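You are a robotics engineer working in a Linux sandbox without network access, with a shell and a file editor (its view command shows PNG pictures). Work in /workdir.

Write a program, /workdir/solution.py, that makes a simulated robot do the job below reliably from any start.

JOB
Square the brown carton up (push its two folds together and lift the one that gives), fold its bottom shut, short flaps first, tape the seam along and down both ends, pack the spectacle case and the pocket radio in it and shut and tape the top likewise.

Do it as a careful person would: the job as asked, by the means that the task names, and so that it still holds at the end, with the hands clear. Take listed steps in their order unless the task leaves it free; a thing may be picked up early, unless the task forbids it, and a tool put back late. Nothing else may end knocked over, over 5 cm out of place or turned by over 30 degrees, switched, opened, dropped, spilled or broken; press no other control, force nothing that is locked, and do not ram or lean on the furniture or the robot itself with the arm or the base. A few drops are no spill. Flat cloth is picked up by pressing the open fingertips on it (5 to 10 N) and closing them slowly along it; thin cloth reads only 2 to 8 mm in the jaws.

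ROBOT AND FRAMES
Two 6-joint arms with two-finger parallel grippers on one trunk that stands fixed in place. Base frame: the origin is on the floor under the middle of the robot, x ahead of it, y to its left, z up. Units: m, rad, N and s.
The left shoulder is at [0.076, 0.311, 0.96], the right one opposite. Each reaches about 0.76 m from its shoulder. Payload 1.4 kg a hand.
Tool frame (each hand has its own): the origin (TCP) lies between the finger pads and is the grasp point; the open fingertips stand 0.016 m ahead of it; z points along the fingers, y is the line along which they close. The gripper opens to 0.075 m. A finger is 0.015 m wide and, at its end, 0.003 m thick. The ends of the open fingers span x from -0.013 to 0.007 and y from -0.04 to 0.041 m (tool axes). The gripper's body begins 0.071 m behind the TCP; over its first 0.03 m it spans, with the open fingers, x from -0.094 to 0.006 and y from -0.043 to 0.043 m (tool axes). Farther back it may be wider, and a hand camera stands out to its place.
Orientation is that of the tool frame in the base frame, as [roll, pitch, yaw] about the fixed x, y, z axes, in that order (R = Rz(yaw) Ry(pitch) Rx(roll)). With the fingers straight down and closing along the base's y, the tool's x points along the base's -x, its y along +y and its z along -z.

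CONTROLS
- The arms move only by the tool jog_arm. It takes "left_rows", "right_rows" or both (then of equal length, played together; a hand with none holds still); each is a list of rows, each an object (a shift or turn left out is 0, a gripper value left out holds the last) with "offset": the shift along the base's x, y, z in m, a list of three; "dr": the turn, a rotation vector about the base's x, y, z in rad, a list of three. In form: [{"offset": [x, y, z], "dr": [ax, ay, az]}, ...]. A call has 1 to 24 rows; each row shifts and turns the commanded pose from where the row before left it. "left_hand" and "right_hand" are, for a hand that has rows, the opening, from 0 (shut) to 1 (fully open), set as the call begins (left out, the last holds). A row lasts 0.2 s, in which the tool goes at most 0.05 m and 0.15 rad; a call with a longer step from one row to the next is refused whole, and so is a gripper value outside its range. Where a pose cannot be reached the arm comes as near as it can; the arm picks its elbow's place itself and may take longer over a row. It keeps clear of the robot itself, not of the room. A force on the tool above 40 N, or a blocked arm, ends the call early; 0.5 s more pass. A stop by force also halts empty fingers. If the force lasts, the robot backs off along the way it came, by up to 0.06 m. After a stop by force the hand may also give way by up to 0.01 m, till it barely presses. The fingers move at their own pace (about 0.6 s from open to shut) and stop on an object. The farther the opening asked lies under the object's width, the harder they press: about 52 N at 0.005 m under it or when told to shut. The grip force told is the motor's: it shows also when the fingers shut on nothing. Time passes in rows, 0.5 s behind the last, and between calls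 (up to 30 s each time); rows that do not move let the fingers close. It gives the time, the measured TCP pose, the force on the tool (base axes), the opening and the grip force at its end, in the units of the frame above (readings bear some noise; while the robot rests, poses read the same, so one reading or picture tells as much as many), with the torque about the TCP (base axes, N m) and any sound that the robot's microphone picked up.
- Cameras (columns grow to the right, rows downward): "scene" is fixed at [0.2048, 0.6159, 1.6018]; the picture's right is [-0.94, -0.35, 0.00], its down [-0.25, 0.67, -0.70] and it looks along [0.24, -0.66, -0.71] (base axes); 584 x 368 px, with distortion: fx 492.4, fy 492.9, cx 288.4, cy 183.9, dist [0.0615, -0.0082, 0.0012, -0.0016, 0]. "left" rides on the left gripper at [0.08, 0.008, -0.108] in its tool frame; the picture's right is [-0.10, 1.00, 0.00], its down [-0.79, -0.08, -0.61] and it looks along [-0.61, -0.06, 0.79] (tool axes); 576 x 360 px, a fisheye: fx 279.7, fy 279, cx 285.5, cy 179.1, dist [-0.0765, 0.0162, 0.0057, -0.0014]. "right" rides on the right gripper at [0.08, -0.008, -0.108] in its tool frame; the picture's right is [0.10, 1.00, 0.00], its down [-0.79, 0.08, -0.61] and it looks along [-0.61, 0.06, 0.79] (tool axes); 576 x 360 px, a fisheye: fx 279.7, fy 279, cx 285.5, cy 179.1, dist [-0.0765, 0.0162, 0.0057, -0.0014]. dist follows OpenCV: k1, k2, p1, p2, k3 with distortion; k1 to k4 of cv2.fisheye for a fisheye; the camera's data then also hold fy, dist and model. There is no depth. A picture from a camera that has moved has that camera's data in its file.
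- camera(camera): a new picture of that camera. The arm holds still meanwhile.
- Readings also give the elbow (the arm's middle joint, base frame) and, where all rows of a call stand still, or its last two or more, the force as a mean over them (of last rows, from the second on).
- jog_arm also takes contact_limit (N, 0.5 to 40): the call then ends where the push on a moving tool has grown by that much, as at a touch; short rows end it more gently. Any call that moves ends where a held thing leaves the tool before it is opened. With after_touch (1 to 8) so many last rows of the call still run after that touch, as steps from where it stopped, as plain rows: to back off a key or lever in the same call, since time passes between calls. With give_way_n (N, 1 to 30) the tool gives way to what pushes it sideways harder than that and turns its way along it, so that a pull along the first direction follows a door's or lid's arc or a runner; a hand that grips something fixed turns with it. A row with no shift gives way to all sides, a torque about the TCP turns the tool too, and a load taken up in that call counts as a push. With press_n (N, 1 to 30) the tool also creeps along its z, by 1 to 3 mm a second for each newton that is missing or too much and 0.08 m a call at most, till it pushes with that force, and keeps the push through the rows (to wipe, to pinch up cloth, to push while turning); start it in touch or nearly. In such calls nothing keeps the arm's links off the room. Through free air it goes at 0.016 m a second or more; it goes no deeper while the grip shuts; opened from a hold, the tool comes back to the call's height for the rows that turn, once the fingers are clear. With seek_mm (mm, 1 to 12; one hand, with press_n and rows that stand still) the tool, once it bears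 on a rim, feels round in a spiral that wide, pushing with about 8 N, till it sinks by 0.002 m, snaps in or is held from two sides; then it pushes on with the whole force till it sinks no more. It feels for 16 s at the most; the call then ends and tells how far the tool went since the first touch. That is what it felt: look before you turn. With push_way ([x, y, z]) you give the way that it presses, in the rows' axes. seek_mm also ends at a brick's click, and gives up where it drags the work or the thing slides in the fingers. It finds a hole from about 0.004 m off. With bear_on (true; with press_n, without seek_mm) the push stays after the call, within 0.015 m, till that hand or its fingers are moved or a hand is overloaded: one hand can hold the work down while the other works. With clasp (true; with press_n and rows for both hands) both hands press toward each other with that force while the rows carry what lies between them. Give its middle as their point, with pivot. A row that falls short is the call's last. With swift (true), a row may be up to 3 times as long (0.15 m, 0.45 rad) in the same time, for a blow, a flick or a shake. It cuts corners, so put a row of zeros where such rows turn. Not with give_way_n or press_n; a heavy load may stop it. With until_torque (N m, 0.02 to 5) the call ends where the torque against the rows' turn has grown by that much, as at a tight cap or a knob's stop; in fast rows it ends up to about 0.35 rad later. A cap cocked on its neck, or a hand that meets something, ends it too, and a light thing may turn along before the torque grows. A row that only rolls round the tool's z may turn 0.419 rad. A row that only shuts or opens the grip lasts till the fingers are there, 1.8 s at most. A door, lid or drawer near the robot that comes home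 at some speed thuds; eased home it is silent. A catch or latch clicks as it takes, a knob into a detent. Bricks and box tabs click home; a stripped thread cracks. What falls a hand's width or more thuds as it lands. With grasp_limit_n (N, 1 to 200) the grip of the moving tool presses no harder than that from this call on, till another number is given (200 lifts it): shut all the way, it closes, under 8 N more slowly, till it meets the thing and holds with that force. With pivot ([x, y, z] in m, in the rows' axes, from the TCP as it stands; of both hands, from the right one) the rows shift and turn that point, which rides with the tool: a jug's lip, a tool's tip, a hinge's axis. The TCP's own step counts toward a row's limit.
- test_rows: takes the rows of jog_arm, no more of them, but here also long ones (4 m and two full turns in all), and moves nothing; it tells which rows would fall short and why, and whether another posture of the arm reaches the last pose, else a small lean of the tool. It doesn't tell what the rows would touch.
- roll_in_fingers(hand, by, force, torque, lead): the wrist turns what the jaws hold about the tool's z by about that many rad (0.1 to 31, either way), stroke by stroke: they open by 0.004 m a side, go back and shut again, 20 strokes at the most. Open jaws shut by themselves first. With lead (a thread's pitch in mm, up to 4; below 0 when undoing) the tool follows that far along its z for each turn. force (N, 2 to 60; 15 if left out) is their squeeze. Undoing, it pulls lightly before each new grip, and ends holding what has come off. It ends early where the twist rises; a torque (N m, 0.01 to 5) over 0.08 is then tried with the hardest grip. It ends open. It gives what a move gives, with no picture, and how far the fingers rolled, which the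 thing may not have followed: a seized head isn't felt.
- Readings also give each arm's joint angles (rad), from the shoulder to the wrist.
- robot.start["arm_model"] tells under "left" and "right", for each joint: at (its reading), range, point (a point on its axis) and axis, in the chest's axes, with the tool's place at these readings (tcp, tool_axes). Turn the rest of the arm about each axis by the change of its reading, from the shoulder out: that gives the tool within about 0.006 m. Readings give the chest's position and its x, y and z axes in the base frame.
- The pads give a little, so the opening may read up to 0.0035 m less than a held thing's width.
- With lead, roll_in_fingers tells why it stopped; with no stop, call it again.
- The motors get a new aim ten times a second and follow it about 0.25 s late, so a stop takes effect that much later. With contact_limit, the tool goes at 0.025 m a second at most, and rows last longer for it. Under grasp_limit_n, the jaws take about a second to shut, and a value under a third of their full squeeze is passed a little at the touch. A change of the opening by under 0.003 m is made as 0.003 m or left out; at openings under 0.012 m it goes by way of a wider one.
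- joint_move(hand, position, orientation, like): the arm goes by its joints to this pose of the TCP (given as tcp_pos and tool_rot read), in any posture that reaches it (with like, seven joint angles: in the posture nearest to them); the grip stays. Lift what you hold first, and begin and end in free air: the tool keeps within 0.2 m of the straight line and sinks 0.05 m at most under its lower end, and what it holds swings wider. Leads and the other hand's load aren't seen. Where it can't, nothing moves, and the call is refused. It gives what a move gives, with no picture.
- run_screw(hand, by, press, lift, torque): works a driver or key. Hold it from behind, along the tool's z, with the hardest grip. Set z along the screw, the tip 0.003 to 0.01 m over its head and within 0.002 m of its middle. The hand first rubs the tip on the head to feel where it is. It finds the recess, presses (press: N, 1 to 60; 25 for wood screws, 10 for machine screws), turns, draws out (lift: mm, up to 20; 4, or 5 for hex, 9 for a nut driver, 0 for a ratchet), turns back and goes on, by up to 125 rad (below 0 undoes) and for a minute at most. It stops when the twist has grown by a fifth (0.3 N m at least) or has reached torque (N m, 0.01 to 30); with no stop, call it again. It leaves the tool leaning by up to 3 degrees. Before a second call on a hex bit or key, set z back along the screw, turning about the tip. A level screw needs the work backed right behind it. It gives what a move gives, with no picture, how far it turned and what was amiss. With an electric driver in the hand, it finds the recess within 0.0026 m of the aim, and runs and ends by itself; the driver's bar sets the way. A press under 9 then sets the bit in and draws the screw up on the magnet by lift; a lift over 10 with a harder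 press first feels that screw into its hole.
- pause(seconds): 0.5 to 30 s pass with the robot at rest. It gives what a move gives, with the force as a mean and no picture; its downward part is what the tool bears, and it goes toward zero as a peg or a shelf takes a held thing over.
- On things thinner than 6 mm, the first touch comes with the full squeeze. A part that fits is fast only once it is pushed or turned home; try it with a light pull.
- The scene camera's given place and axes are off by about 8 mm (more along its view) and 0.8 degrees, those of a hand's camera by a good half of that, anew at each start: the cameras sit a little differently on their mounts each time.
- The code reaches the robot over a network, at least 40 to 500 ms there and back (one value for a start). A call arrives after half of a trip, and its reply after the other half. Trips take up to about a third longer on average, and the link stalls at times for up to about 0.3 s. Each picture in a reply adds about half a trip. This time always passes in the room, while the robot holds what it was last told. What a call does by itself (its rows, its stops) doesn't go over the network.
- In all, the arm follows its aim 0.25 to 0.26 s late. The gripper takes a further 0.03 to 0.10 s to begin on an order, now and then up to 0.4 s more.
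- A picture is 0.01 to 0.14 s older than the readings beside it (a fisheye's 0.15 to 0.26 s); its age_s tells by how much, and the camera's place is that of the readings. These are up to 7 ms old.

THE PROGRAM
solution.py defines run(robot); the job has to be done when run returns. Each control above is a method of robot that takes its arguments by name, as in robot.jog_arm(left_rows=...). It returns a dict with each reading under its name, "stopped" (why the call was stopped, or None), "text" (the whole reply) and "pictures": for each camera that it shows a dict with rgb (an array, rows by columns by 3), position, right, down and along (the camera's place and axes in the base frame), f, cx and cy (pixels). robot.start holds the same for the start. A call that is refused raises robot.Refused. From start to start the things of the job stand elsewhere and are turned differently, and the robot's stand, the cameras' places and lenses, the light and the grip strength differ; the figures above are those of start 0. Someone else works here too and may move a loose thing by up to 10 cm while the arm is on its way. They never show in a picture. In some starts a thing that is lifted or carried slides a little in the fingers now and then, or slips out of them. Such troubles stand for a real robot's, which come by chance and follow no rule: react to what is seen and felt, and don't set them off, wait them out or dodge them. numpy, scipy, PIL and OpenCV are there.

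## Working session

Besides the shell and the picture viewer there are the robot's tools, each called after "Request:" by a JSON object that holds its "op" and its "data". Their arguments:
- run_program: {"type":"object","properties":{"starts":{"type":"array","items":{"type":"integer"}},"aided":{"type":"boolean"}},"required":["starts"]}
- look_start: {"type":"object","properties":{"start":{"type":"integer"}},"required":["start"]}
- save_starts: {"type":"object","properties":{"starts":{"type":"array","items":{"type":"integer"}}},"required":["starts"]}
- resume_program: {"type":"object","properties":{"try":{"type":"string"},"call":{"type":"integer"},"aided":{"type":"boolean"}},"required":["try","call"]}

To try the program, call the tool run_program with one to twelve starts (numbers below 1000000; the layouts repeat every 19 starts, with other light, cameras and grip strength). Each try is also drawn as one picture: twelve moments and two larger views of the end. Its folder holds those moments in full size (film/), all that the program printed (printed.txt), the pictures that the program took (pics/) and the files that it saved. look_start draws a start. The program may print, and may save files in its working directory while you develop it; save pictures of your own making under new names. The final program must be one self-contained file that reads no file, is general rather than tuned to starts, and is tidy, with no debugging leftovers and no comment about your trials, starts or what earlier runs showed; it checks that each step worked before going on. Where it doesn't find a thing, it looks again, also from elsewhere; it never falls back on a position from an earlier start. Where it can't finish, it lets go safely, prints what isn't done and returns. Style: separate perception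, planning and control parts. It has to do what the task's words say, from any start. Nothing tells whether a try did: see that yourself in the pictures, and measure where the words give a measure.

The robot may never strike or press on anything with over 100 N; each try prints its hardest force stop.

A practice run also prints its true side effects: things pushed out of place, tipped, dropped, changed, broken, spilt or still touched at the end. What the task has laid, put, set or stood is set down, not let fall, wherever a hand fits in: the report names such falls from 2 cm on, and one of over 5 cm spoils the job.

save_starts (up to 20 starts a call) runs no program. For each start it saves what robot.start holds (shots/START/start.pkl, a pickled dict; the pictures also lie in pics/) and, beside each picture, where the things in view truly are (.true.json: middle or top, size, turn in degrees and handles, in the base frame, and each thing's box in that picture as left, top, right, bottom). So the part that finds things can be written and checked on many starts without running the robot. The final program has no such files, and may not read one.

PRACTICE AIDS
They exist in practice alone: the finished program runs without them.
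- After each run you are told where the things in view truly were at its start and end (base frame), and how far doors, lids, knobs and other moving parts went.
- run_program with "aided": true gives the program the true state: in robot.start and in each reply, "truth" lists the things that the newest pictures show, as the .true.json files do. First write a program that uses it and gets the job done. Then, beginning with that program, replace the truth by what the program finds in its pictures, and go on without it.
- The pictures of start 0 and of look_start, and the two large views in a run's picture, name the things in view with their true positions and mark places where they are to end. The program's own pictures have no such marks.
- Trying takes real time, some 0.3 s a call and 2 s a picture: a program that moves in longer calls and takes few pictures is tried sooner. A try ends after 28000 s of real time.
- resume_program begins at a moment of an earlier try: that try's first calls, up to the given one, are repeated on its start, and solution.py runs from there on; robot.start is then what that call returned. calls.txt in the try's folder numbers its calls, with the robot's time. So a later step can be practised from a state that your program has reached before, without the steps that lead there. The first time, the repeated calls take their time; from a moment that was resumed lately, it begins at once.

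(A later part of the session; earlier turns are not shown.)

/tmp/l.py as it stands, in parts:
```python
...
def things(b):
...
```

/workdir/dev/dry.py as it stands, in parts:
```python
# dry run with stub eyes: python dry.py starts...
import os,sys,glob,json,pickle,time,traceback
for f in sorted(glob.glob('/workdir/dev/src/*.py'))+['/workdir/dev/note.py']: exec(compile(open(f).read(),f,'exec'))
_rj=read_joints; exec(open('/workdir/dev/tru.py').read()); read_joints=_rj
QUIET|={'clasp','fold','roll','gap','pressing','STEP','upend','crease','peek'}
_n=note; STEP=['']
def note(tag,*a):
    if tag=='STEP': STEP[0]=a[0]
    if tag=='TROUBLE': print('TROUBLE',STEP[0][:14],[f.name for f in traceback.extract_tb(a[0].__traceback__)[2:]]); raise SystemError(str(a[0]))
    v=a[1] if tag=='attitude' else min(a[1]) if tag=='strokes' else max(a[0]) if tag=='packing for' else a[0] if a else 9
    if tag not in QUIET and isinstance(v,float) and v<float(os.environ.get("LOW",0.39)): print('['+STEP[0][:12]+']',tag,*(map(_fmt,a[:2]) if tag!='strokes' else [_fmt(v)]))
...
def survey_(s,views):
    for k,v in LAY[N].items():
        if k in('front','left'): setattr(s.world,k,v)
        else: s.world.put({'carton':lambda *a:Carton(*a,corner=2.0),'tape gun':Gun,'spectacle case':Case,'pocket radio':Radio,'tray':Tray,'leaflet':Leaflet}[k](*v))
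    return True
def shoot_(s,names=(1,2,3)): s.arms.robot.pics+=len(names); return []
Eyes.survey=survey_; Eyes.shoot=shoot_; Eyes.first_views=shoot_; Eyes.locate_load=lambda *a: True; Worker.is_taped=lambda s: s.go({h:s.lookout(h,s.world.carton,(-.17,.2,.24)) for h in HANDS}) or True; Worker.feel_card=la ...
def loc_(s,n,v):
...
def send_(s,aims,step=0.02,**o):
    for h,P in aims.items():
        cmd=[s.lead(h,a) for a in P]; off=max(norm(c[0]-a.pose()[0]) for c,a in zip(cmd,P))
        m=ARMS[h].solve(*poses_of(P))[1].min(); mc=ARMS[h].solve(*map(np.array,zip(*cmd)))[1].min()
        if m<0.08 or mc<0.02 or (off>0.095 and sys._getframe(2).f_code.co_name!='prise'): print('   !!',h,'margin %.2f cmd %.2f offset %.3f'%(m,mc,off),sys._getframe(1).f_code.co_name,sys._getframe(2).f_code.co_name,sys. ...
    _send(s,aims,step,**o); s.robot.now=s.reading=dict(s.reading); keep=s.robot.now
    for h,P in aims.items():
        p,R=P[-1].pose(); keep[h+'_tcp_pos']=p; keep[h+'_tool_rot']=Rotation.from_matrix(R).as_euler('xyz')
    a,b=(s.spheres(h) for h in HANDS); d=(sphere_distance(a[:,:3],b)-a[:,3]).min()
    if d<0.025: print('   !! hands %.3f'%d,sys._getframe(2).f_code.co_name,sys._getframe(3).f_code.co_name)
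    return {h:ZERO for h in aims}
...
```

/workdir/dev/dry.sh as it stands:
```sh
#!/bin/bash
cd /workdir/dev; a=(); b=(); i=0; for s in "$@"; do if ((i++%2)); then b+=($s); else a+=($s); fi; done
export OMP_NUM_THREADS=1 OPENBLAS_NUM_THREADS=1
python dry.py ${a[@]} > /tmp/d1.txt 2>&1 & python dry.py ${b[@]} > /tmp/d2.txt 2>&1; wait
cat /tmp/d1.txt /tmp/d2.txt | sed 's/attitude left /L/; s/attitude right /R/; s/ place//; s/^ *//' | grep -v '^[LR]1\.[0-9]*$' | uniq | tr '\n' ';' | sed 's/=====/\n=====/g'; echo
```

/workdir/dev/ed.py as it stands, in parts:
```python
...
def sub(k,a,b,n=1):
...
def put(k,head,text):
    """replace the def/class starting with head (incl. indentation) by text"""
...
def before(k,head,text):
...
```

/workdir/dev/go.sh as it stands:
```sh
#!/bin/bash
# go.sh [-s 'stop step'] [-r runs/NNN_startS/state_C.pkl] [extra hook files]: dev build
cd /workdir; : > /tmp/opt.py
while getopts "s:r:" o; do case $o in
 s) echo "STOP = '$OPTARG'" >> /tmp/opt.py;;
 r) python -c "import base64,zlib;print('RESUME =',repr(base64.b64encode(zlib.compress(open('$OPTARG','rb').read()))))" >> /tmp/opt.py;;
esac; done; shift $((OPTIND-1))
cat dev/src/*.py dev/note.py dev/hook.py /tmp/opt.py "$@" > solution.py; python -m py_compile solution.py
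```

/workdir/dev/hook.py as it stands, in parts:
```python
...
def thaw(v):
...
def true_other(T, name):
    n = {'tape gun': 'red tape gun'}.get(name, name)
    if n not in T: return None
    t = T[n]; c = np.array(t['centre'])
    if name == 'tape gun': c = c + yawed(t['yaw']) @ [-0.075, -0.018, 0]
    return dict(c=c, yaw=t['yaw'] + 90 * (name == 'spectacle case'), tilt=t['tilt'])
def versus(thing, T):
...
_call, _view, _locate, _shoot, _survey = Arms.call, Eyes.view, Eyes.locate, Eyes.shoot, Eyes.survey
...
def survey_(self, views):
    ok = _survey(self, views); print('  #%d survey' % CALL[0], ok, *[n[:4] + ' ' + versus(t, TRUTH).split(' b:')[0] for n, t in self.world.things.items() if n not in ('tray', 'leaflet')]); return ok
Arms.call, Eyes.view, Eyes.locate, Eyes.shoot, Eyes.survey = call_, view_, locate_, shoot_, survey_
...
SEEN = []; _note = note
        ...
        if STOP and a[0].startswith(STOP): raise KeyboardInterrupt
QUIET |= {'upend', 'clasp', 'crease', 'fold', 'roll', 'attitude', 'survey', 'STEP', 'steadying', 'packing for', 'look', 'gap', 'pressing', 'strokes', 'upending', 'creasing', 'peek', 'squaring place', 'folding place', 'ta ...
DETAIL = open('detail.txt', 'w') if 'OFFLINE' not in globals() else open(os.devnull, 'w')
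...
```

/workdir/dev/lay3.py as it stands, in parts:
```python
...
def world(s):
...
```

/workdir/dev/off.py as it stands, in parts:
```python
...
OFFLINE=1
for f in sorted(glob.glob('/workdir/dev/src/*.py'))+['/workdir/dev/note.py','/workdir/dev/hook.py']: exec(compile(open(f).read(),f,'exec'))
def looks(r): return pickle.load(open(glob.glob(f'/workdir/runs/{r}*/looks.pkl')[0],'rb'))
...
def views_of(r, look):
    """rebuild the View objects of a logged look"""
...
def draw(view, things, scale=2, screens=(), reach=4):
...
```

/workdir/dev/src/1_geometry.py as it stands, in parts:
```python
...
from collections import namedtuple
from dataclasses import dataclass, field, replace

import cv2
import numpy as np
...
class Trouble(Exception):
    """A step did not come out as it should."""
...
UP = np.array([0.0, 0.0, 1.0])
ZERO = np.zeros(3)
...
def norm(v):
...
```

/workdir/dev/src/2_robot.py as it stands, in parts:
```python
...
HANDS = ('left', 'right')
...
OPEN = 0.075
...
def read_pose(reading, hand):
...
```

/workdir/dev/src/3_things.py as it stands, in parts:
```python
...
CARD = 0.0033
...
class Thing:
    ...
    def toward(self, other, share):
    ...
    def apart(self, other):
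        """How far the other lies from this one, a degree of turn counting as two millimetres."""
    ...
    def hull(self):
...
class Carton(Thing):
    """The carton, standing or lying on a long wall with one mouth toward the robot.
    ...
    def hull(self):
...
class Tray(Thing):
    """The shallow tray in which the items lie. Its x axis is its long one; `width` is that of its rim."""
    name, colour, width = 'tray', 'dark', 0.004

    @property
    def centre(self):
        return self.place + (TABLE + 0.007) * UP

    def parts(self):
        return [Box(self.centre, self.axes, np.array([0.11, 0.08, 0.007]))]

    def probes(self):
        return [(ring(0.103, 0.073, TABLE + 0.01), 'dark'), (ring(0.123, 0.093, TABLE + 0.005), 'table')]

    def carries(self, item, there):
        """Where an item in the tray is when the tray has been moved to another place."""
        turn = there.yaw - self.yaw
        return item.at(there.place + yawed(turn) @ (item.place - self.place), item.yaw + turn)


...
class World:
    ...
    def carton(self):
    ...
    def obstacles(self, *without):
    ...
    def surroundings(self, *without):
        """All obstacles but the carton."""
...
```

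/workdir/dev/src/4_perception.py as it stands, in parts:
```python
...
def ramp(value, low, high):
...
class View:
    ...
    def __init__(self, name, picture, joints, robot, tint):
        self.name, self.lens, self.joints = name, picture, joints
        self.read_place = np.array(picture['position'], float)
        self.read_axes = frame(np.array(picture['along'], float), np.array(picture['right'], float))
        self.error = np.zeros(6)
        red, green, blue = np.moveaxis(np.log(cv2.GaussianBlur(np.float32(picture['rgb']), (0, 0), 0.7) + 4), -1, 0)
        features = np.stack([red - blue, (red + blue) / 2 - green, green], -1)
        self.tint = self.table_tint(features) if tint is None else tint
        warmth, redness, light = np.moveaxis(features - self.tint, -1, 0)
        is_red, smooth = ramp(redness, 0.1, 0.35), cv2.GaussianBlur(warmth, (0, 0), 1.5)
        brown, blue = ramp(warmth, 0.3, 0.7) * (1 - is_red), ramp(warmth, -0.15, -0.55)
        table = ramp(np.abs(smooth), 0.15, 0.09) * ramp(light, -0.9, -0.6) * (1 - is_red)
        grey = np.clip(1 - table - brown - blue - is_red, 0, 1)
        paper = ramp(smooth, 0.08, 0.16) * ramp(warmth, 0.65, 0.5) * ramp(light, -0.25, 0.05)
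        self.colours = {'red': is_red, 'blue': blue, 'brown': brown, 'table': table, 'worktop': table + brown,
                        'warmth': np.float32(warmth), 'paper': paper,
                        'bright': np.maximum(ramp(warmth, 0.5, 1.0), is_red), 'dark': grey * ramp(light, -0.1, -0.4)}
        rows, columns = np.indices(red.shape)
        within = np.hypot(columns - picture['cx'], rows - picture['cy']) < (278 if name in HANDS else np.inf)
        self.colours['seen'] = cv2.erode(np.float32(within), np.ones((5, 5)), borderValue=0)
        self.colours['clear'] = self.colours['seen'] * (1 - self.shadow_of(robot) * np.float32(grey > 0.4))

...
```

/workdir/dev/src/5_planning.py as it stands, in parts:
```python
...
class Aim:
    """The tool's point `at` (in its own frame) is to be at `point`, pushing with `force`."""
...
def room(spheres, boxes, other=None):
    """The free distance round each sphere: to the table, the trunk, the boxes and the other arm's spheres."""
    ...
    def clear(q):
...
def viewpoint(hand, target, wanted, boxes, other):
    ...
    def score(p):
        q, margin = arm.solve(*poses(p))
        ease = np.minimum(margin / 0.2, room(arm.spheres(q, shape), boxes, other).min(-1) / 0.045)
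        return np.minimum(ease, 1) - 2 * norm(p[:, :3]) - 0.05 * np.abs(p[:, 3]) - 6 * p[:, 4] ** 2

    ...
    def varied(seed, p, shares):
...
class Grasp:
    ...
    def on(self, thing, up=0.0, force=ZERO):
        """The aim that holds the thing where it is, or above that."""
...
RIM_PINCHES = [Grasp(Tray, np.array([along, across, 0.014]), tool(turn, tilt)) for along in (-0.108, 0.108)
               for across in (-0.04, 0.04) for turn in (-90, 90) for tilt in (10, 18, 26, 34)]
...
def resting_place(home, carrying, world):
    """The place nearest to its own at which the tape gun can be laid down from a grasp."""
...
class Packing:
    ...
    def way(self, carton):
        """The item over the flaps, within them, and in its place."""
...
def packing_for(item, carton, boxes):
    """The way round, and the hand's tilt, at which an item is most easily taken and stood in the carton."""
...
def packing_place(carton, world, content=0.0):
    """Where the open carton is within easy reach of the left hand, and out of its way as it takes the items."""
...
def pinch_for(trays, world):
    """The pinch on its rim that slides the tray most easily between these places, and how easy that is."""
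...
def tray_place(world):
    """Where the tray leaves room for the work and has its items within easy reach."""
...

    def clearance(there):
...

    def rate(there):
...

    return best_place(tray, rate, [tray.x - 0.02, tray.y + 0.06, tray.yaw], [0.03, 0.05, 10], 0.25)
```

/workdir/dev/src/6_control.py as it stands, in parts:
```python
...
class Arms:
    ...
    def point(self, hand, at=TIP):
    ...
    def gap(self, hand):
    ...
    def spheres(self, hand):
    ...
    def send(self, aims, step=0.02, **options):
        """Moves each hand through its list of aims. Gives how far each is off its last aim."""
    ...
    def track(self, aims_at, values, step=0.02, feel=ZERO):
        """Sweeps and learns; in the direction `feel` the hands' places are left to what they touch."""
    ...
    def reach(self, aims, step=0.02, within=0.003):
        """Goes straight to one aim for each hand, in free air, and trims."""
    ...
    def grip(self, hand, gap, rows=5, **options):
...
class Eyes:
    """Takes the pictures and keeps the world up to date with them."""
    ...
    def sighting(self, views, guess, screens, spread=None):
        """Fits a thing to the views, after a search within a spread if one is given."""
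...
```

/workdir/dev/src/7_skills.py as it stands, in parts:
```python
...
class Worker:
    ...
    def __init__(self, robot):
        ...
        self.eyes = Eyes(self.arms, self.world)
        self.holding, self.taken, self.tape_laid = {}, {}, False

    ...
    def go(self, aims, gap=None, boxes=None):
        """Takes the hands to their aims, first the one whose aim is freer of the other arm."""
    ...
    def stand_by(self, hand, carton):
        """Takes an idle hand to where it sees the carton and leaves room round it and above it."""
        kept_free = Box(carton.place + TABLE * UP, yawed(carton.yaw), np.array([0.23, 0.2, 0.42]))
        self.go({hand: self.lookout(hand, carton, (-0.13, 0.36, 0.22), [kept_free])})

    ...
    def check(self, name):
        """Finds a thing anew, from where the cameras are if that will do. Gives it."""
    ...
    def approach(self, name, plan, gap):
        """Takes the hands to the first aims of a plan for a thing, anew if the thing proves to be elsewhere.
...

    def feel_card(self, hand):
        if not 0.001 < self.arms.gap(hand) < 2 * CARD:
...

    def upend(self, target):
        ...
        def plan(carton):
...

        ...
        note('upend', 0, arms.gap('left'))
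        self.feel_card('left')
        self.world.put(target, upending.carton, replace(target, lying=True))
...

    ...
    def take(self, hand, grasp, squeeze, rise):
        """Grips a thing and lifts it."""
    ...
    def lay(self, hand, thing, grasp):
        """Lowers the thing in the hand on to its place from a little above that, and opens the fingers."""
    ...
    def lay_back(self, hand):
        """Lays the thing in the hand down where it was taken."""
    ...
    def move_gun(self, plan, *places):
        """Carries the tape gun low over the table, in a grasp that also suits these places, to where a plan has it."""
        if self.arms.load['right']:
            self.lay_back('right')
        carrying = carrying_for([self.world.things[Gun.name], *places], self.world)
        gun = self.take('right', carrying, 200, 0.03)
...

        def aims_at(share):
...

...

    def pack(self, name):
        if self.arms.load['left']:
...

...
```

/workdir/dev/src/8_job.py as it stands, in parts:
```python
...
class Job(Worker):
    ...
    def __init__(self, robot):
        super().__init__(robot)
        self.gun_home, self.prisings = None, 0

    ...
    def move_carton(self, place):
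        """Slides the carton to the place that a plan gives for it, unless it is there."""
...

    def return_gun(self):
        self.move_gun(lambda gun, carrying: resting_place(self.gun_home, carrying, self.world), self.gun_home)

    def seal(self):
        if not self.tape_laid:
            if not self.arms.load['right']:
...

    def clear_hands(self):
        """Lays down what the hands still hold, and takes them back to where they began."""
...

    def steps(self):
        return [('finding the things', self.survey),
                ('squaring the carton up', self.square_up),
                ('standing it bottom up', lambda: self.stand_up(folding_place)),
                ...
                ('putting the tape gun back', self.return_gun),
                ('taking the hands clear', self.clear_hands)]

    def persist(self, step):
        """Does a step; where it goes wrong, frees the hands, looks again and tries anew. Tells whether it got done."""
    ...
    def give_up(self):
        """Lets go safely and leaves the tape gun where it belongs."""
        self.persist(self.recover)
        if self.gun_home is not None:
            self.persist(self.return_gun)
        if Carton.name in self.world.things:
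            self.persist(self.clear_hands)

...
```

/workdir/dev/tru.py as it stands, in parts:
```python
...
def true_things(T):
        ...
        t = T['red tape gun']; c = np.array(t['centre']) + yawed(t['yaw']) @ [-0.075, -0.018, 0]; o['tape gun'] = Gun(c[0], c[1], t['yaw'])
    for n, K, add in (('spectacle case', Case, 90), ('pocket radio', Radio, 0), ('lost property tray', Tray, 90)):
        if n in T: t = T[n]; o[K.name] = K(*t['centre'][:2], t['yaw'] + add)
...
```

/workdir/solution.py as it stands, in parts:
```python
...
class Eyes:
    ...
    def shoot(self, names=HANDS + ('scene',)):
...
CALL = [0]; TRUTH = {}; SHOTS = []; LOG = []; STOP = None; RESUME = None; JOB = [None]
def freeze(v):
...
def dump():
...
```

```bash
cd /workdir/dev; cat > /tmp/e.py <<'E'
from ed import *
sub(5,"[0.03, 0.05, 10], 0.25)","[0.03, 0.05, 10], 0.45)")
put(7,'    def pack(','''
    def slide_tray(self, target):
        """Pinches the tray's rim and slides the tray to a place, with what is in it."""
        def plan(tray):
            pinch = pinch_for([tray, target], self.world)[0]
            return {'left': pinch.on(tray, 0.09)}, pinch

        arms, pinch = self.arms, self.approach(Tray.name, plan, RIM_PINCHES[0].opening)
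        tray = self.world.things[Tray.name]
        arms.reach({'left': pinch.on(tray, 0.025)})
        arms.send({'left': [pinch.on(tray, 0.004), pinch.on(tray, 0, -3 * UP)]}, 0.006)
        arms.grip('left', 0.0, 7, grasp_limit_n=200)
        note('rim', arms.gap('left'), arms.point('left', pinch.on(tray).at) - tray.centre)
        self.feel_pinch('rim')
        for item in self.world.items:
            self.world.put(tray.carries(item, target), item)
        self.world.put(target, tray)
        for first, last in pairwise([*np.linspace(0, 1, 2 + int(tray.apart(target) / 0.025)), 1]):
            errors = arms.track(lambda share: {'left': pinch.on(tray.toward(target, share))},
                                np.linspace(first, last, 4)[1:], feel=UP)
            note('slide', last, errors, arms.gap('left'), arms.reading['left_force'])
        arms.grip('left', 0.02)
        arms.send({'left': [pinch.on(target, 0.01), pinch.on(target, 0.09)]}, 0.015)

    def stand_in_carton(self):
        """Stands the item in the left hand in its place in the carton."""
        packing, grasp = self.packing, self.arms.load['left']
        self.approach(Carton.name, lambda carton: ({'left': grasp.on(packing.way(carton)[0])}, None), None)
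        over, within, there = packing.way(self.world.carton)
        for aim in (grasp.on(over), grasp.on(within), grasp.on(there, 0.055)):
            self.arms.reach({'left': aim}, within=0.004)
        self.lay('left', there, grasp)
        del self.world.things[there.name]
        note('peek', 'packed')
        self.arms.send({'left': [grasp.on(within), grasp.on(over)]})
        note('peek', 'packed')
''')
put(7,'    def feel_card','''
    def feel_pinch(self, what):
        if not 0.001 < self.arms.gap('left') < 2 * CARD:
            raise Trouble(f'the {what} is not between the fingers')
''')
sub(7,"self.feel_card('left')","self.feel_pinch('flap')",2)
sub(7,"self.holding, self.taken, self.tape_laid = {}, {}, False","self.holding, self.taken, self.packing, self.tape_laid = {}, {}, None, False")
sub(1,"from dataclasses import dataclass, field, replace\n","from dataclasses import dataclass, field, replace\nfrom itertools import pairwise\n")
before(8,'    def clear_hands','''
    def move_tray(self, target):
        for within in (0.001, 0.025, 0.025):
            if self.world.things[Tray.name].apart(target) < within:
                return
            self.slide_tray(target)
            self.check(Tray.name)
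        raise Trouble('the tray does not get to its place')

    def make_room(self):
        """Slides the tray aside if it is in the way of the work."""
        tray, target = self.world.things[Tray.name], tray_place(self.world)
        if target is not tray:
            self.tray_home = self.tray_home or tray
            self.move_tray(target)
            for item in self.world.items:
                self.check(item.name)

    def return_tray(self):
        if self.tray_home:
            self.world.reserved = self.tray_home.hull()
            self.move_carton(clear_place)
            self.stand_by('right', self.world.carton)
            self.move_tray(self.tray_home)

    def pack(self, name):
        if name in self.world.things:
            self.move_carton(lambda carton, world: packing_place(carton, world, 0.4))
            self.stand_by('right', self.world.carton)
            self.packing = packing_for(self.world.things[name], self.world.carton, self.world.surroundings(name))
            self.take('left', self.packing.grasp, 25, 0.08)
        if self.arms.load['left']:
            self.stand_in_carton()
''')
sub(8,"self.gun_home, self.prisings = None, 0","self.gun_home, self.tray_home, self.prisings = None, None, 0")
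sub(8,"""                ('squaring the carton up', self.square_up),""","""                ('making room', self.make_room),
                ('squaring the carton up', self.square_up),""")
sub(8,"""                ('taking the hands clear',""","""                ('putting the tray back', self.return_tray),
                ('taking the hands clear',""")
sub(8,'''        """Lets go safely and leaves the tape gun where it belongs."""
        self.persist(self.recover)
        if self.gun_home is not None:
            self.persist(self.return_gun)
        if Carton.name in self.world.things:
            self.persist(self.clear_hands)''','''        """Lets go safely and leaves the tape gun and the tray where they belong."""
        for step in (self.recover, self.empty_hands, self.return_gun, self.return_tray, self.clear_hands):
            self.persist(step)''')
put(8,'    def clear_hands','''
    def empty_hands(self):
        for hand in HANDS:
            if self.arms.load[hand]:
                self.lay_back(hand)

    def clear_hands(self):
        """Takes the hands back to where they began."""
        self.go({hand: Aim(*read_pose(self.arms.robot.start, hand), at=ZERO) for hand in HANDS}, OPEN)
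''')
put(8,'    def return_gun','''
    def return_gun(self):
        if self.gun_home:
            self.move_gun(lambda gun, carrying: resting_place(self.gun_home, carrying, self.world), self.gun_home)
''')
sub(8,'''        if self.arms.load['right']:
            self.lay_back('right')
        taped''','''        self.empty_hands()
        taped''')
E
PYTHONPATH=. python /tmp/e.py; python -V; sed -i "s/Worker.feel_card=/Worker.feel_pinch=/; s/QUIET|={'clasp'/QUIET|={'rim','slide','clasp'/; s/v=a\[1\] if tag=='attitude'/v=a[1] if tag in('attitude','place')/" dry.py
python - <<'E'
import re
s=open('/workdir/dev/hook.py').read()
s=s.replace("n = {'tape gun': 'red tape gun'}.get(name, name)","n = {'tape gun': 'red tape gun', 'tray': 'lost property tray'}.get(name, name)").replace("90 * (name == 'spectacle case')","90 * (name in ('spectacle case', 'tray'))")
s=s.replace("if n not in ('tray', 'leaflet')]","if n != 'leaflet']").replace("QUIET |= {'upend',","QUIET |= {'place', 'slide', 'upend',")
open('/workdir/dev/hook.py','w').write(s)
E
cat > /tmp/a.py <<'E'
exec(open('off.py').read())
import types
for r in ('075_start10','075_start14','075_start15','075_start17'):
    for lk in looks(r):
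        if lk['name'] not in ('spectacle case','pocket radio') or 'lost property tray' not in lk['truth']: continue
        V,cal=views_of(r,lk); W=thaw(lk['world'])
        E=Eyes(types.SimpleNamespace(calibration=cal,load={h:None for h in HANDS}),W); SEEN.clear()
        t0=W.things['tray']; W.put(t0.varied([.012,-.01,4]))
        ok=_locate(E,'tray',V); print(r,lk['call'],ok,SEEN,versus(t0,lk['truth']),'->',versus(W.things['tray'],lk['truth']))
E
python /tmp/a.py | cut -c1-200
```

```text
Python 3.13.15
075_start10 364 True ['0.85/5.7'] ERR 10 4 z0.742 y0.7 t0  -> ERR 3 7 z0.742 y1.1 t0 
075_start10 393 True ['0.80/5.7'] ERR 10 4 z0.742 y0.7 t0  -> ERR 4 9 z0.742 y0.4 t0 
075_start14 392 True ['0.62/5.9', '0.23/7.3'] ERR 11 3 z0.742 y0.0 t0  -> ERR 5 15 z0.742 y2.0 t0 
075_start14 417 True ['0.78/5.3'] ERR 11 3 z0.742 y0.0 t0  -> ERR 7 6 z0.742 y0.9 t0 
075_start14 422 True ['0.64/5.8', '0.64/5.8'] ERR 11 3 z0.742 y0.0 t0  -> ERR 7 5 z0.742 y0.8 t0 
075_start15 411 False ['0.52/5.2', '0.35/7.1'] ERR 7 -0 z0.742 y-0.8 t0  -> ERR 19 -10 z0.742 y3.2 t0 
075_start15 448 True ['0.72/4.9', '0.19/5.2'] ERR 11 -4 z0.742 y-2.8 t0  -> ERR 3 2 z0.742 y0.0 t0 
075_start15 491 True ['0.78/4.7'] ERR 10 -3 z0.742 y-1.8 t0  -> ERR 6 2 z0.742 y1.0 t0 
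075_start15 497 True ['0.71/4.6', '0.71/4.6'] ERR 10 -3 z0.742 y-1.8 t0  -> ERR 4 2 z0.742 y0.2 t0 
075_start15 503 True ['0.82/4.5'] ERR 10 -3 z0.742 y-1.8 t0  -> ERR 4 0 z0.742 y0.8 t0 
075_start15 509 True ['0.70/4.7', '0.70/4.7'] ERR 10 -3 z0.742 y-1.8 t0  -> ERR 5 0 z0.742 y0.3 t0 
075_start17 379 True ['0.60/5.3', '0.26/7.1'] ERR 1 -7 z0.742 y-2.6 t0  -> ERR -2 6 z0.742 y0.4 t0 
075_start17 409 True ['0.60/5.0', '0.17/6.9'] ERR 1 -7 z0.742 y-2.6 t0  -> ERR -1 6 z0.742 y0.1 t0 
075_start17 415 True ['0.66/4.5', '0.66/4.5'] ERR 1 -7 z0.742 y-2.6 t0  -> ERR -7 6 z0.742 y0.0 t0 
075_start17 420 True ['0.61/4.7', '0.61/4.7'] ERR 1 -7 z0.742 y-2.6 t0  -> ERR -10 6 z0.742 y0.5 t0 
075_start17 445 True ['0.62/5.3', '0.11/6.6'] ERR -0 -7 z0.742 y-2.6 t0  -> ERR -3 6 z0.742 y0.9 t0 
075_start17 451 True ['0.68/4.6', '0.68/4.6'] ERR -0 -7 z0.742 y-2.6 t0  -> ERR -6 5 z0.742 y0.0 t0 
075_start17 456 True ['0.58/5.1', '0.58/5.1'] ERR -0 -7 z0.742 y-2.6 t0  -> ERR -6 4 z0.742 y-0.1 t0 
075_start17 470 True ['0.65/5.3', '0.15/8.2'] ERR -0 -7 z0.742 y-2.6 t0  -> ERR -3 6 z0.742 y0.4 t0 
075_start17 476 True ['0.69/4.8', '0.67/4.8'] ERR -0 -7 z0.742 y-2.6 t0  -> ERR -9 5 z0.742 y0.0 t0 
075_start17 481 True ['0.61/5.2', '0.59/5.2'] ERR -0 -7 z0.742 y-2.6 t0  -> ERR -10 4 z0.742 y0.1 t0 
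```

```bash
cd /workdir/dev; cat > /tmp/a.py <<'E'
exec(open('off.py').read())
import types
R=[]
for r,c in (('075_start14',392),('075_start15',411),('075_start17',409)):
    lk=[l for l in looks(r) if l['call']==c][0]
    V,cal=views_of(r,lk); W=thaw(lk['world']); o=true_other(lk['truth'],'tray'); T=Tray(*o['c'][:2],o['yaw'])
    row=[]
    for v in V:
        if v.name=='right': continue
        row.append(cv2.resize(draw(v,[T],1,W.obstacles('tray'),6),(480,300)))
        row.append(cv2.resize(np.uint8(255*np.dstack([v.colours['dark'],v.colours['dark']*v.colours['clear'],v.colours['dark']])),(480,300)))
    R.append(np.hstack(row))
cv2.imwrite('/tmp/m.png',np.vstack(R))
E
python /tmp/a.py
```

```text
(no output)
```

View /tmp/m.png

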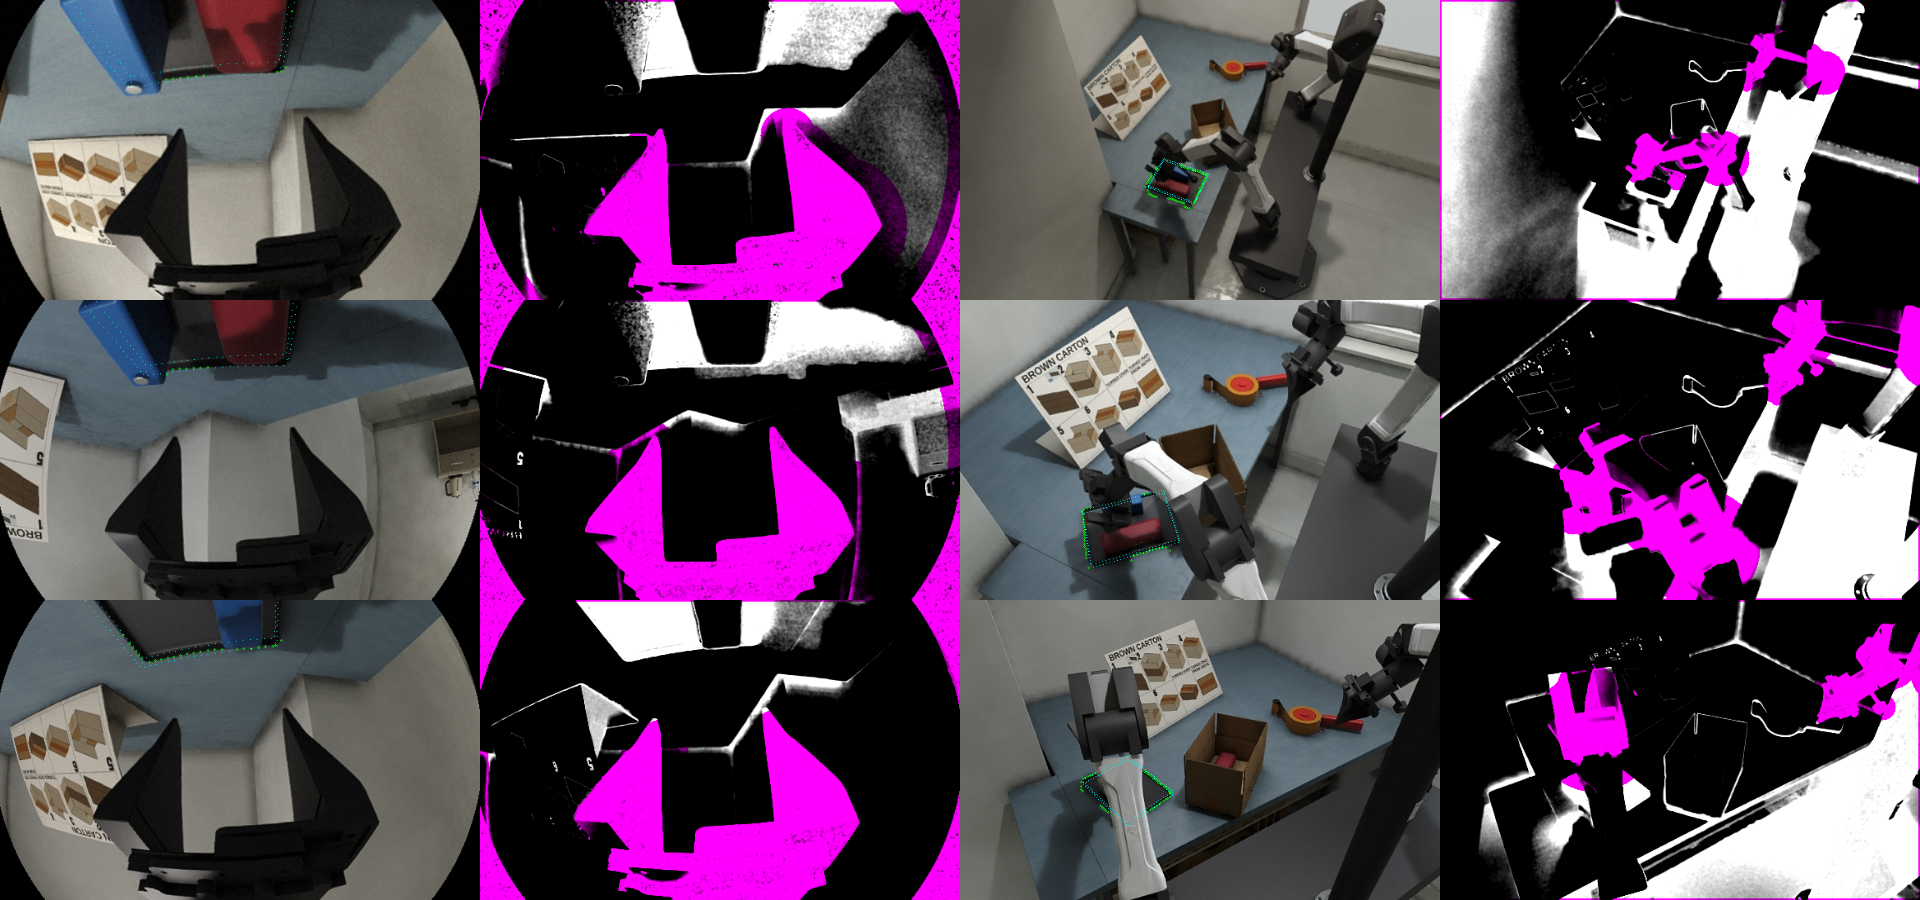

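```bash
cd /workdir/dev; cat > /tmp/a.py <<'E'
exec(open('off.py').read())
import types
D=[]
for r in ('075_start10','075_start14','075_start15','075_start17'):
    for lk in looks(r):
        if lk['name'] not in ('spectacle case','pocket radio') or 'lost property tray' not in lk['truth']: continue
        D.append((r,lk,*views_of(r,lk)))
import copy
for lo,hi in ((-0.1,-0.4),(-0.3,-0.9),(-0.5,-1.0),(-0.4,-1.3),(-0.7,-1.2)):
    o=[]
    for r,lk,V,cal in D:
        for v in V:
            g=np.log(cv2.GaussianBlur(np.float32(v.lens['rgb']),(0,0),.7)+4)[...,1]-v.tint[2]
            v.colours['black']=ramp(g,lo,hi)*np.clip(1-v.colours['red']-v.colours['blue']-v.colours['brown'],0,1)
        Tray.colour='black'; W=thaw(lk['world'])
        E=Eyes(types.SimpleNamespace(calibration=copy.deepcopy(cal),load={h:None for h in HANDS}),W); t=true_other(lk['truth'],'tray'); T=Tray(*t['c'][:2],t['yaw'])
        s=E.sighting(V,T.varied([.012,-.01,4]),W.obstacles('tray')); o.append((s.agreement,1000*norm(s.thing.place-T.place),abs(s.thing.yaw-T.yaw)))
    o=np.array(o); print(lo,hi,'agree',np.percentile(o[:,0],[0,25,50,100]).round(2),'err',np.percentile(o[:,1],[25,50,75,100]).round(1),'yaw',o[:,2].max().round(1))
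E
python /tmp/a.py
```

```text
-0.1 -0.4 agree [0.18 0.35 0.47 0.67] err [ 6.   8.5 10.5 46.6] yaw 7.8
-0.3 -0.9 agree [0.39 0.56 0.6  0.8 ] err [ 5.4  6.1  8.5 14.5] yaw 2.0
-0.5 -1.0 agree [0.43 0.61 0.68 0.82] err [ 5.3  6.8  8.3 19.6] yaw 6.5
-0.4 -1.3 agree [0.49 0.61 0.69 0.82] err [ 5.2  5.9  6.5 11.6] yaw 1.4
-0.7 -1.2 agree [0.53 0.65 0.69 0.81] err [ 6.   7.   9.2 13.8] yaw 1.8
```

```bash
cd /workdir/dev; cat > /tmp/e.py <<'E'
from ed import *
sub(4,"""                        'warmth': np.float32(warmth), 'paper': paper,
""","""                        'warmth': np.float32(warmth), 'paper': paper, 'black': (grey + table) * ramp(light, -0.45, -1.3),
""")
sub(3,"name, colour, width = 'tray', 'dark', 0.004","name, colour, width = 'tray', 'black', 0.004")
E
PYTHONPATH=. python /tmp/e.py; ./dry.sh 1 3 12 15 2 4 16 13 7 17
```

```text
/workdir/dev/src/7_skills.py:20: UserWarning: Gimbal lock detected. Setting third angle to zero since it is not possible to uniquely determine all angles.;self.arms.travel(hand, aims[hand], boxes or self.world.obstacles(), gap);/workdir/dev/src/6_control.py:109: UserWarning: Gimbal lock detected. Setting third angle to zero since it is not possible to uniquely determine all angles.;errors = self.sweep(aims_at, values, step);
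===== 1;!! right margin 0.04 cmd 0.04 offset 0.000 travel go stand_by;!! right margin 0.07 cmd 0.07 offset 0.000 travel go approach;[standing it ] packing for (-0.47 -1.21 0.11 -1.35 0.21 -1.72);[packing the ] packing for (-0.47 -1.21 0.11 -1.35 0.21 -1.72);!! right margin 0.07 cmd 0.07 offset 0.000 travel go stand_by;[putting the ] resting_place 0.323;The carton is packed and taped.;469 calls 3424 rows 154 pictures 38 s;
===== 12;!! right margin 0.00 cmd 0.01 offset 0.001 travel go stand_by;!! right margin 0.04 cmd 0.04 offset 0.000 travel go approach;!! hands 0.021 track reach;!! hands 0.020 tape seal;!! hands 0.022 track roll;!! right margin 0.06 cmd 0.06 offset 0.000 travel go stand_by;!! right margin 0.05 cmd 0.05 offset 0.000 travel go clear_hands;The carton is packed and taped.;485 calls 3545 rows 160 pictures 38 s;
===== 2;!! right margin 0.05 cmd 0.05 offset 0.000 travel go stand_by;!! right margin 0.02 cmd 0.02 offset 0.000 travel go stand_by;!! right margin 0.04 cmd 0.04 offset 0.000 travel go approach;[standing it ] packing for (-1.21 -0.25 -1.49 0.33 -1.85 0.2);!! right margin 0.07 cmd 0.07 offset 0.000 travel go stand_by;[packing the ] packing for (-1.21 -0.25 -1.49 0.33 -1.85 0.2);!! right margin 0.07 cmd 0.07 offset 0.000 travel go stand_by;The carton is packed and taped.;454 calls 3374 rows 136 pictures 42 s;
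===== 16;!! right margin 0.01 cmd 0.01 offset 0.001 travel go stand_by;!! right margin 0.05 cmd 0.05 offset 0.000 travel go approach;!! right margin 0.01 cmd 0.01 offset 0.001 travel go stand_by;!! right margin 0.03 cmd 0.03 offset 0.000 travel go approach;!! hands 0.021 track reach;!! hands 0.020 tape seal;!! hands 0.022 track roll;!! right margin 0.06 cmd 0.06 offset 0.000 travel go stand_by;The carton is packed and taped.;472 calls 3467 rows 154 pictures 40 s;
===== 7;!! right margin 0.06 cmd 0.06 offset 0.000 travel go survey;!! right margin 0.07 cmd 0.07 offset 0.000 travel go stand_by;!! right margin 0.00 cmd 0.01 offset 0.001 travel go stand_by;!! right margin 0.04 cmd 0.04 offset 0.000 travel go approach;!! hands 0.021 track reach;!! hands 0.020 tape seal;!! hands 0.022 track roll;!! right margin 0.06 cmd 0.06 offset 0.000 travel go stand_by;!! right margin 0.02 cmd 0.02 offset 0.000 travel go clear_hands;The carton is packed and taped.;448 calls 3280 rows 136 pictures 37 s;
===== 3;TROUBLE standing it bo ['stand_up', 'upend', 'stand_by', 'go', 'travel'];FAIL SystemError('the right hand finds no way to [ 0.31 -0.48  0.94]') ['persist:188', 'note:9'];47 calls 476 rows 33 pictures 7 s;
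===== 15;!! right margin 0.04 cmd 0.04 offset 0.000 travel go stand_by;!! right margin 0.08 cmd 0.08 offset 0.000 travel go approach;!! right margin 0.02 cmd 0.02 offset 0.000 travel go stand_by;!! right margin 0.04 cmd 0.04 offset 0.000 travel go approach;[standing it ] packing for (-0.32 -0.54 0.26 -0.8 0.25 -1.17);[packing the ] packing for (-0.32 -0.54 0.26 -0.8 0.25 -1.17);!! right margin 0.05 cmd 0.05 offset 0.000 travel go stand_by;!! left margin 0.04 cmd 0.04 offset 0.000 travel go approach;The carton is packed and taped.;489 calls 3602 rows 160 pictures 42 s;
===== 4;!! right margin 0.04 cmd 0.04 offset 0.000 travel go stand_by;!! right margin 0.08 cmd 0.08 offset 0.000 travel go approach;!! right margin 0.03 cmd 0.03 offset 0.000 travel go stand_by;!! right margin 0.04 cmd 0.04 offset 0.000 travel go approach;!! right margin 0.06 cmd 0.06 offset 0.000 travel go stand_by;The carton is packed and taped.;451 calls 3314 rows 136 pictures 36 s;
===== 13;!! right margin 0.03 cmd 0.03 offset 0.000 travel go stand_by;!! right margin 0.07 cmd 0.07 offset 0.000 travel go approach;!! right margin 0.00 cmd 0.01 offset 0.001 travel go stand_by;!! right margin 0.04 cmd 0.04 offset 0.000 travel go approach;!! hands 0.021 track reach;!! hands 0.020 tape seal;!! hands 0.022 track roll;!! right margin 0.06 cmd 0.06 offset 0.000 travel go stand_by;The carton is packed and taped.;472 calls 3420 rows 154 pictures 41 s;
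===== 17;!! right margin 0.00 cmd 0.01 offset 0.001 travel go stand_by;!! right margin 0.04 cmd 0.04 offset 0.000 travel go approach;!! right margin 0.00 cmd 0.01 offset 0.001 travel go stand_by;!! right margin 0.03 cmd 0.03 offset 0.000 travel go approach;!! hands 0.021 track reach;!! hands 0.020 tape seal;!! hands 0.022 track roll;!! right margin 0.06 cmd 0.06 offset 0.000 travel go stand_by;The carton is packed and taped.;448 calls 3273 rows 136 pictures 39 s;
```

```bash
cd /workdir/dev; cat > /tmp/e.py <<'E'
from ed import *
sub(5,'''        ease = np.minimum(margin / 0.2, room(arm.spheres(q, shape), boxes, other).min(-1) / 0.045)
        return np.minimum(ease, 1) - 2 * norm''','''        free = room(arm.spheres(q, shape), boxes, other).min(-1)
        return np.minimum(margin / 0.1, 2) + np.minimum(free / 0.045, 1) - 2 * norm''')
sub(7,"np.array([0.23, 0.2, 0.42]))","np.array([0.2, 0.18, 0.42]))")
sub(7,"(-0.13, 0.36, 0.22), [kept_free]","(-0.1, 0.4, 0.24), [kept_free]")
E
PYTHONPATH=. python /tmp/e.py; sed -i "s/^import os,sys/import warnings; warnings.simplefilter('ignore')\nimport os,sys/; s/if d<0.025/if d<0.018/" dry.py; ./dry.sh 1 3 12 15 2 4 16 13 7 17 0 5 6 8 9 10 11 14 18
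```

```text
===== 1;[standing it ] packing for (-0.47 -1.21 0.11 -1.35 0.21 -1.72);[packing the ] packing for (-0.47 -1.21 0.11 -1.35 0.21 -1.72);[putting the ] resting_place 0.323;The carton is packed and taped.;470 calls 3460 rows 154 pictures 39 s;
===== 12;!! right margin 0.05 cmd 0.05 offset 0.000 travel go clear_hands;The carton is packed and taped.;485 calls 3554 rows 160 pictures 38 s;
===== 2;[standing it ] packing for (-1.21 -0.25 -1.49 0.33 -1.85 0.2);[packing the ] packing for (-1.21 -0.25 -1.49 0.33 -1.85 0.2);The carton is packed and taped.;454 calls 3391 rows 136 pictures 36 s;
===== 16;The carton is packed and taped.;472 calls 3471 rows 154 pictures 34 s;
===== 7;!! right margin 0.05 cmd 0.05 offset 0.000 travel go survey;!! right margin 0.02 cmd 0.02 offset 0.000 travel go clear_hands;The carton is packed and taped.;448 calls 3292 rows 136 pictures 35 s;
===== 0;The carton is packed and taped.;451 calls 3310 rows 136 pictures 34 s;
===== 6;!! left margin 0.08 cmd 0.08 offset 0.000 travel go clear_hands;The carton is packed and taped.;441 calls 3256 rows 130 pictures 34 s;
===== 9;The carton is packed and taped.;444 calls 3280 rows 136 pictures 34 s;
===== 11;!! left margin 0.05 cmd 0.05 offset 0.000 travel go approach;[standing it ] packing for (-0.39 -2.23 0.18 -2.42 0.23 -3.05);[packing the ] packing for (-0.39 -2.23 0.18 -2.42 0.23 -3.05);The carton is packed and taped.;436 calls 3191 rows 130 pictures 34 s;
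===== 18;The carton is packed and taped.;451 calls 3356 rows 136 pictures 32 s;
===== 3;The carton is packed and taped.;492 calls 3577 rows 160 pictures 39 s;
===== 15;[standing it ] packing for (-0.32 -0.54 0.26 -0.8 0.25 -1.17);[packing the ] packing for (-0.32 -0.54 0.26 -0.8 0.25 -1.17);!! left margin 0.04 cmd 0.04 offset 0.000 travel go approach;The carton is packed and taped.;489 calls 3625 rows 160 pictures 40 s;
===== 4;The carton is packed and taped.;451 calls 3320 rows 136 pictures 35 s;
===== 13;The carton is packed and taped.;472 calls 3429 rows 154 pictures 35 s;
===== 17;The carton is packed and taped.;448 calls 3279 rows 136 pictures 35 s;
===== 5;[standing it ] packing for (-3.03 -0.39 -3.66 0.18 -4.26 0.21);[packing the ] packing for (-3.03 -0.39 -3.66 0.18 -4.26 0.21);The carton is packed and taped.;445 calls 3258 rows 136 pictures 36 s;
===== 8;The carton is packed and taped.;446 calls 3250 rows 136 pictures 36 s;
===== 10;!! left margin 0.02 cmd 0.02 offset 0.000 travel go approach;!! left margin 0.08 cmd 0.08 offset 0.000 sweep track reach;The carton is packed and taped.;435 calls 3158 rows 130 pictures 32 s;
===== 14;The carton is packed and taped.;453 calls 3377 rows 136 pictures 34 s;
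```

```bash
cd /workdir/dev; cat > h_peek.py <<'E'


_note2 = note
def note(tag, *a):
    if tag == 'peek' and a[0] == 'packed':
        j = JOB[0]; V = j.eyes.shoot(('left', 'scene'))
        LOG.append(dict(name='peek', call=CALL[0], views=[v.raw for v in V], world=freeze(j.world), cal=freeze(j.arms.calibration), truth=dict(TRUTH), by=[])); dump()
    _note2(tag, *a)
E
./go.sh dev/h_peek.py; wc -l ../solution.py
```

```text
2709 ../solution.py
```

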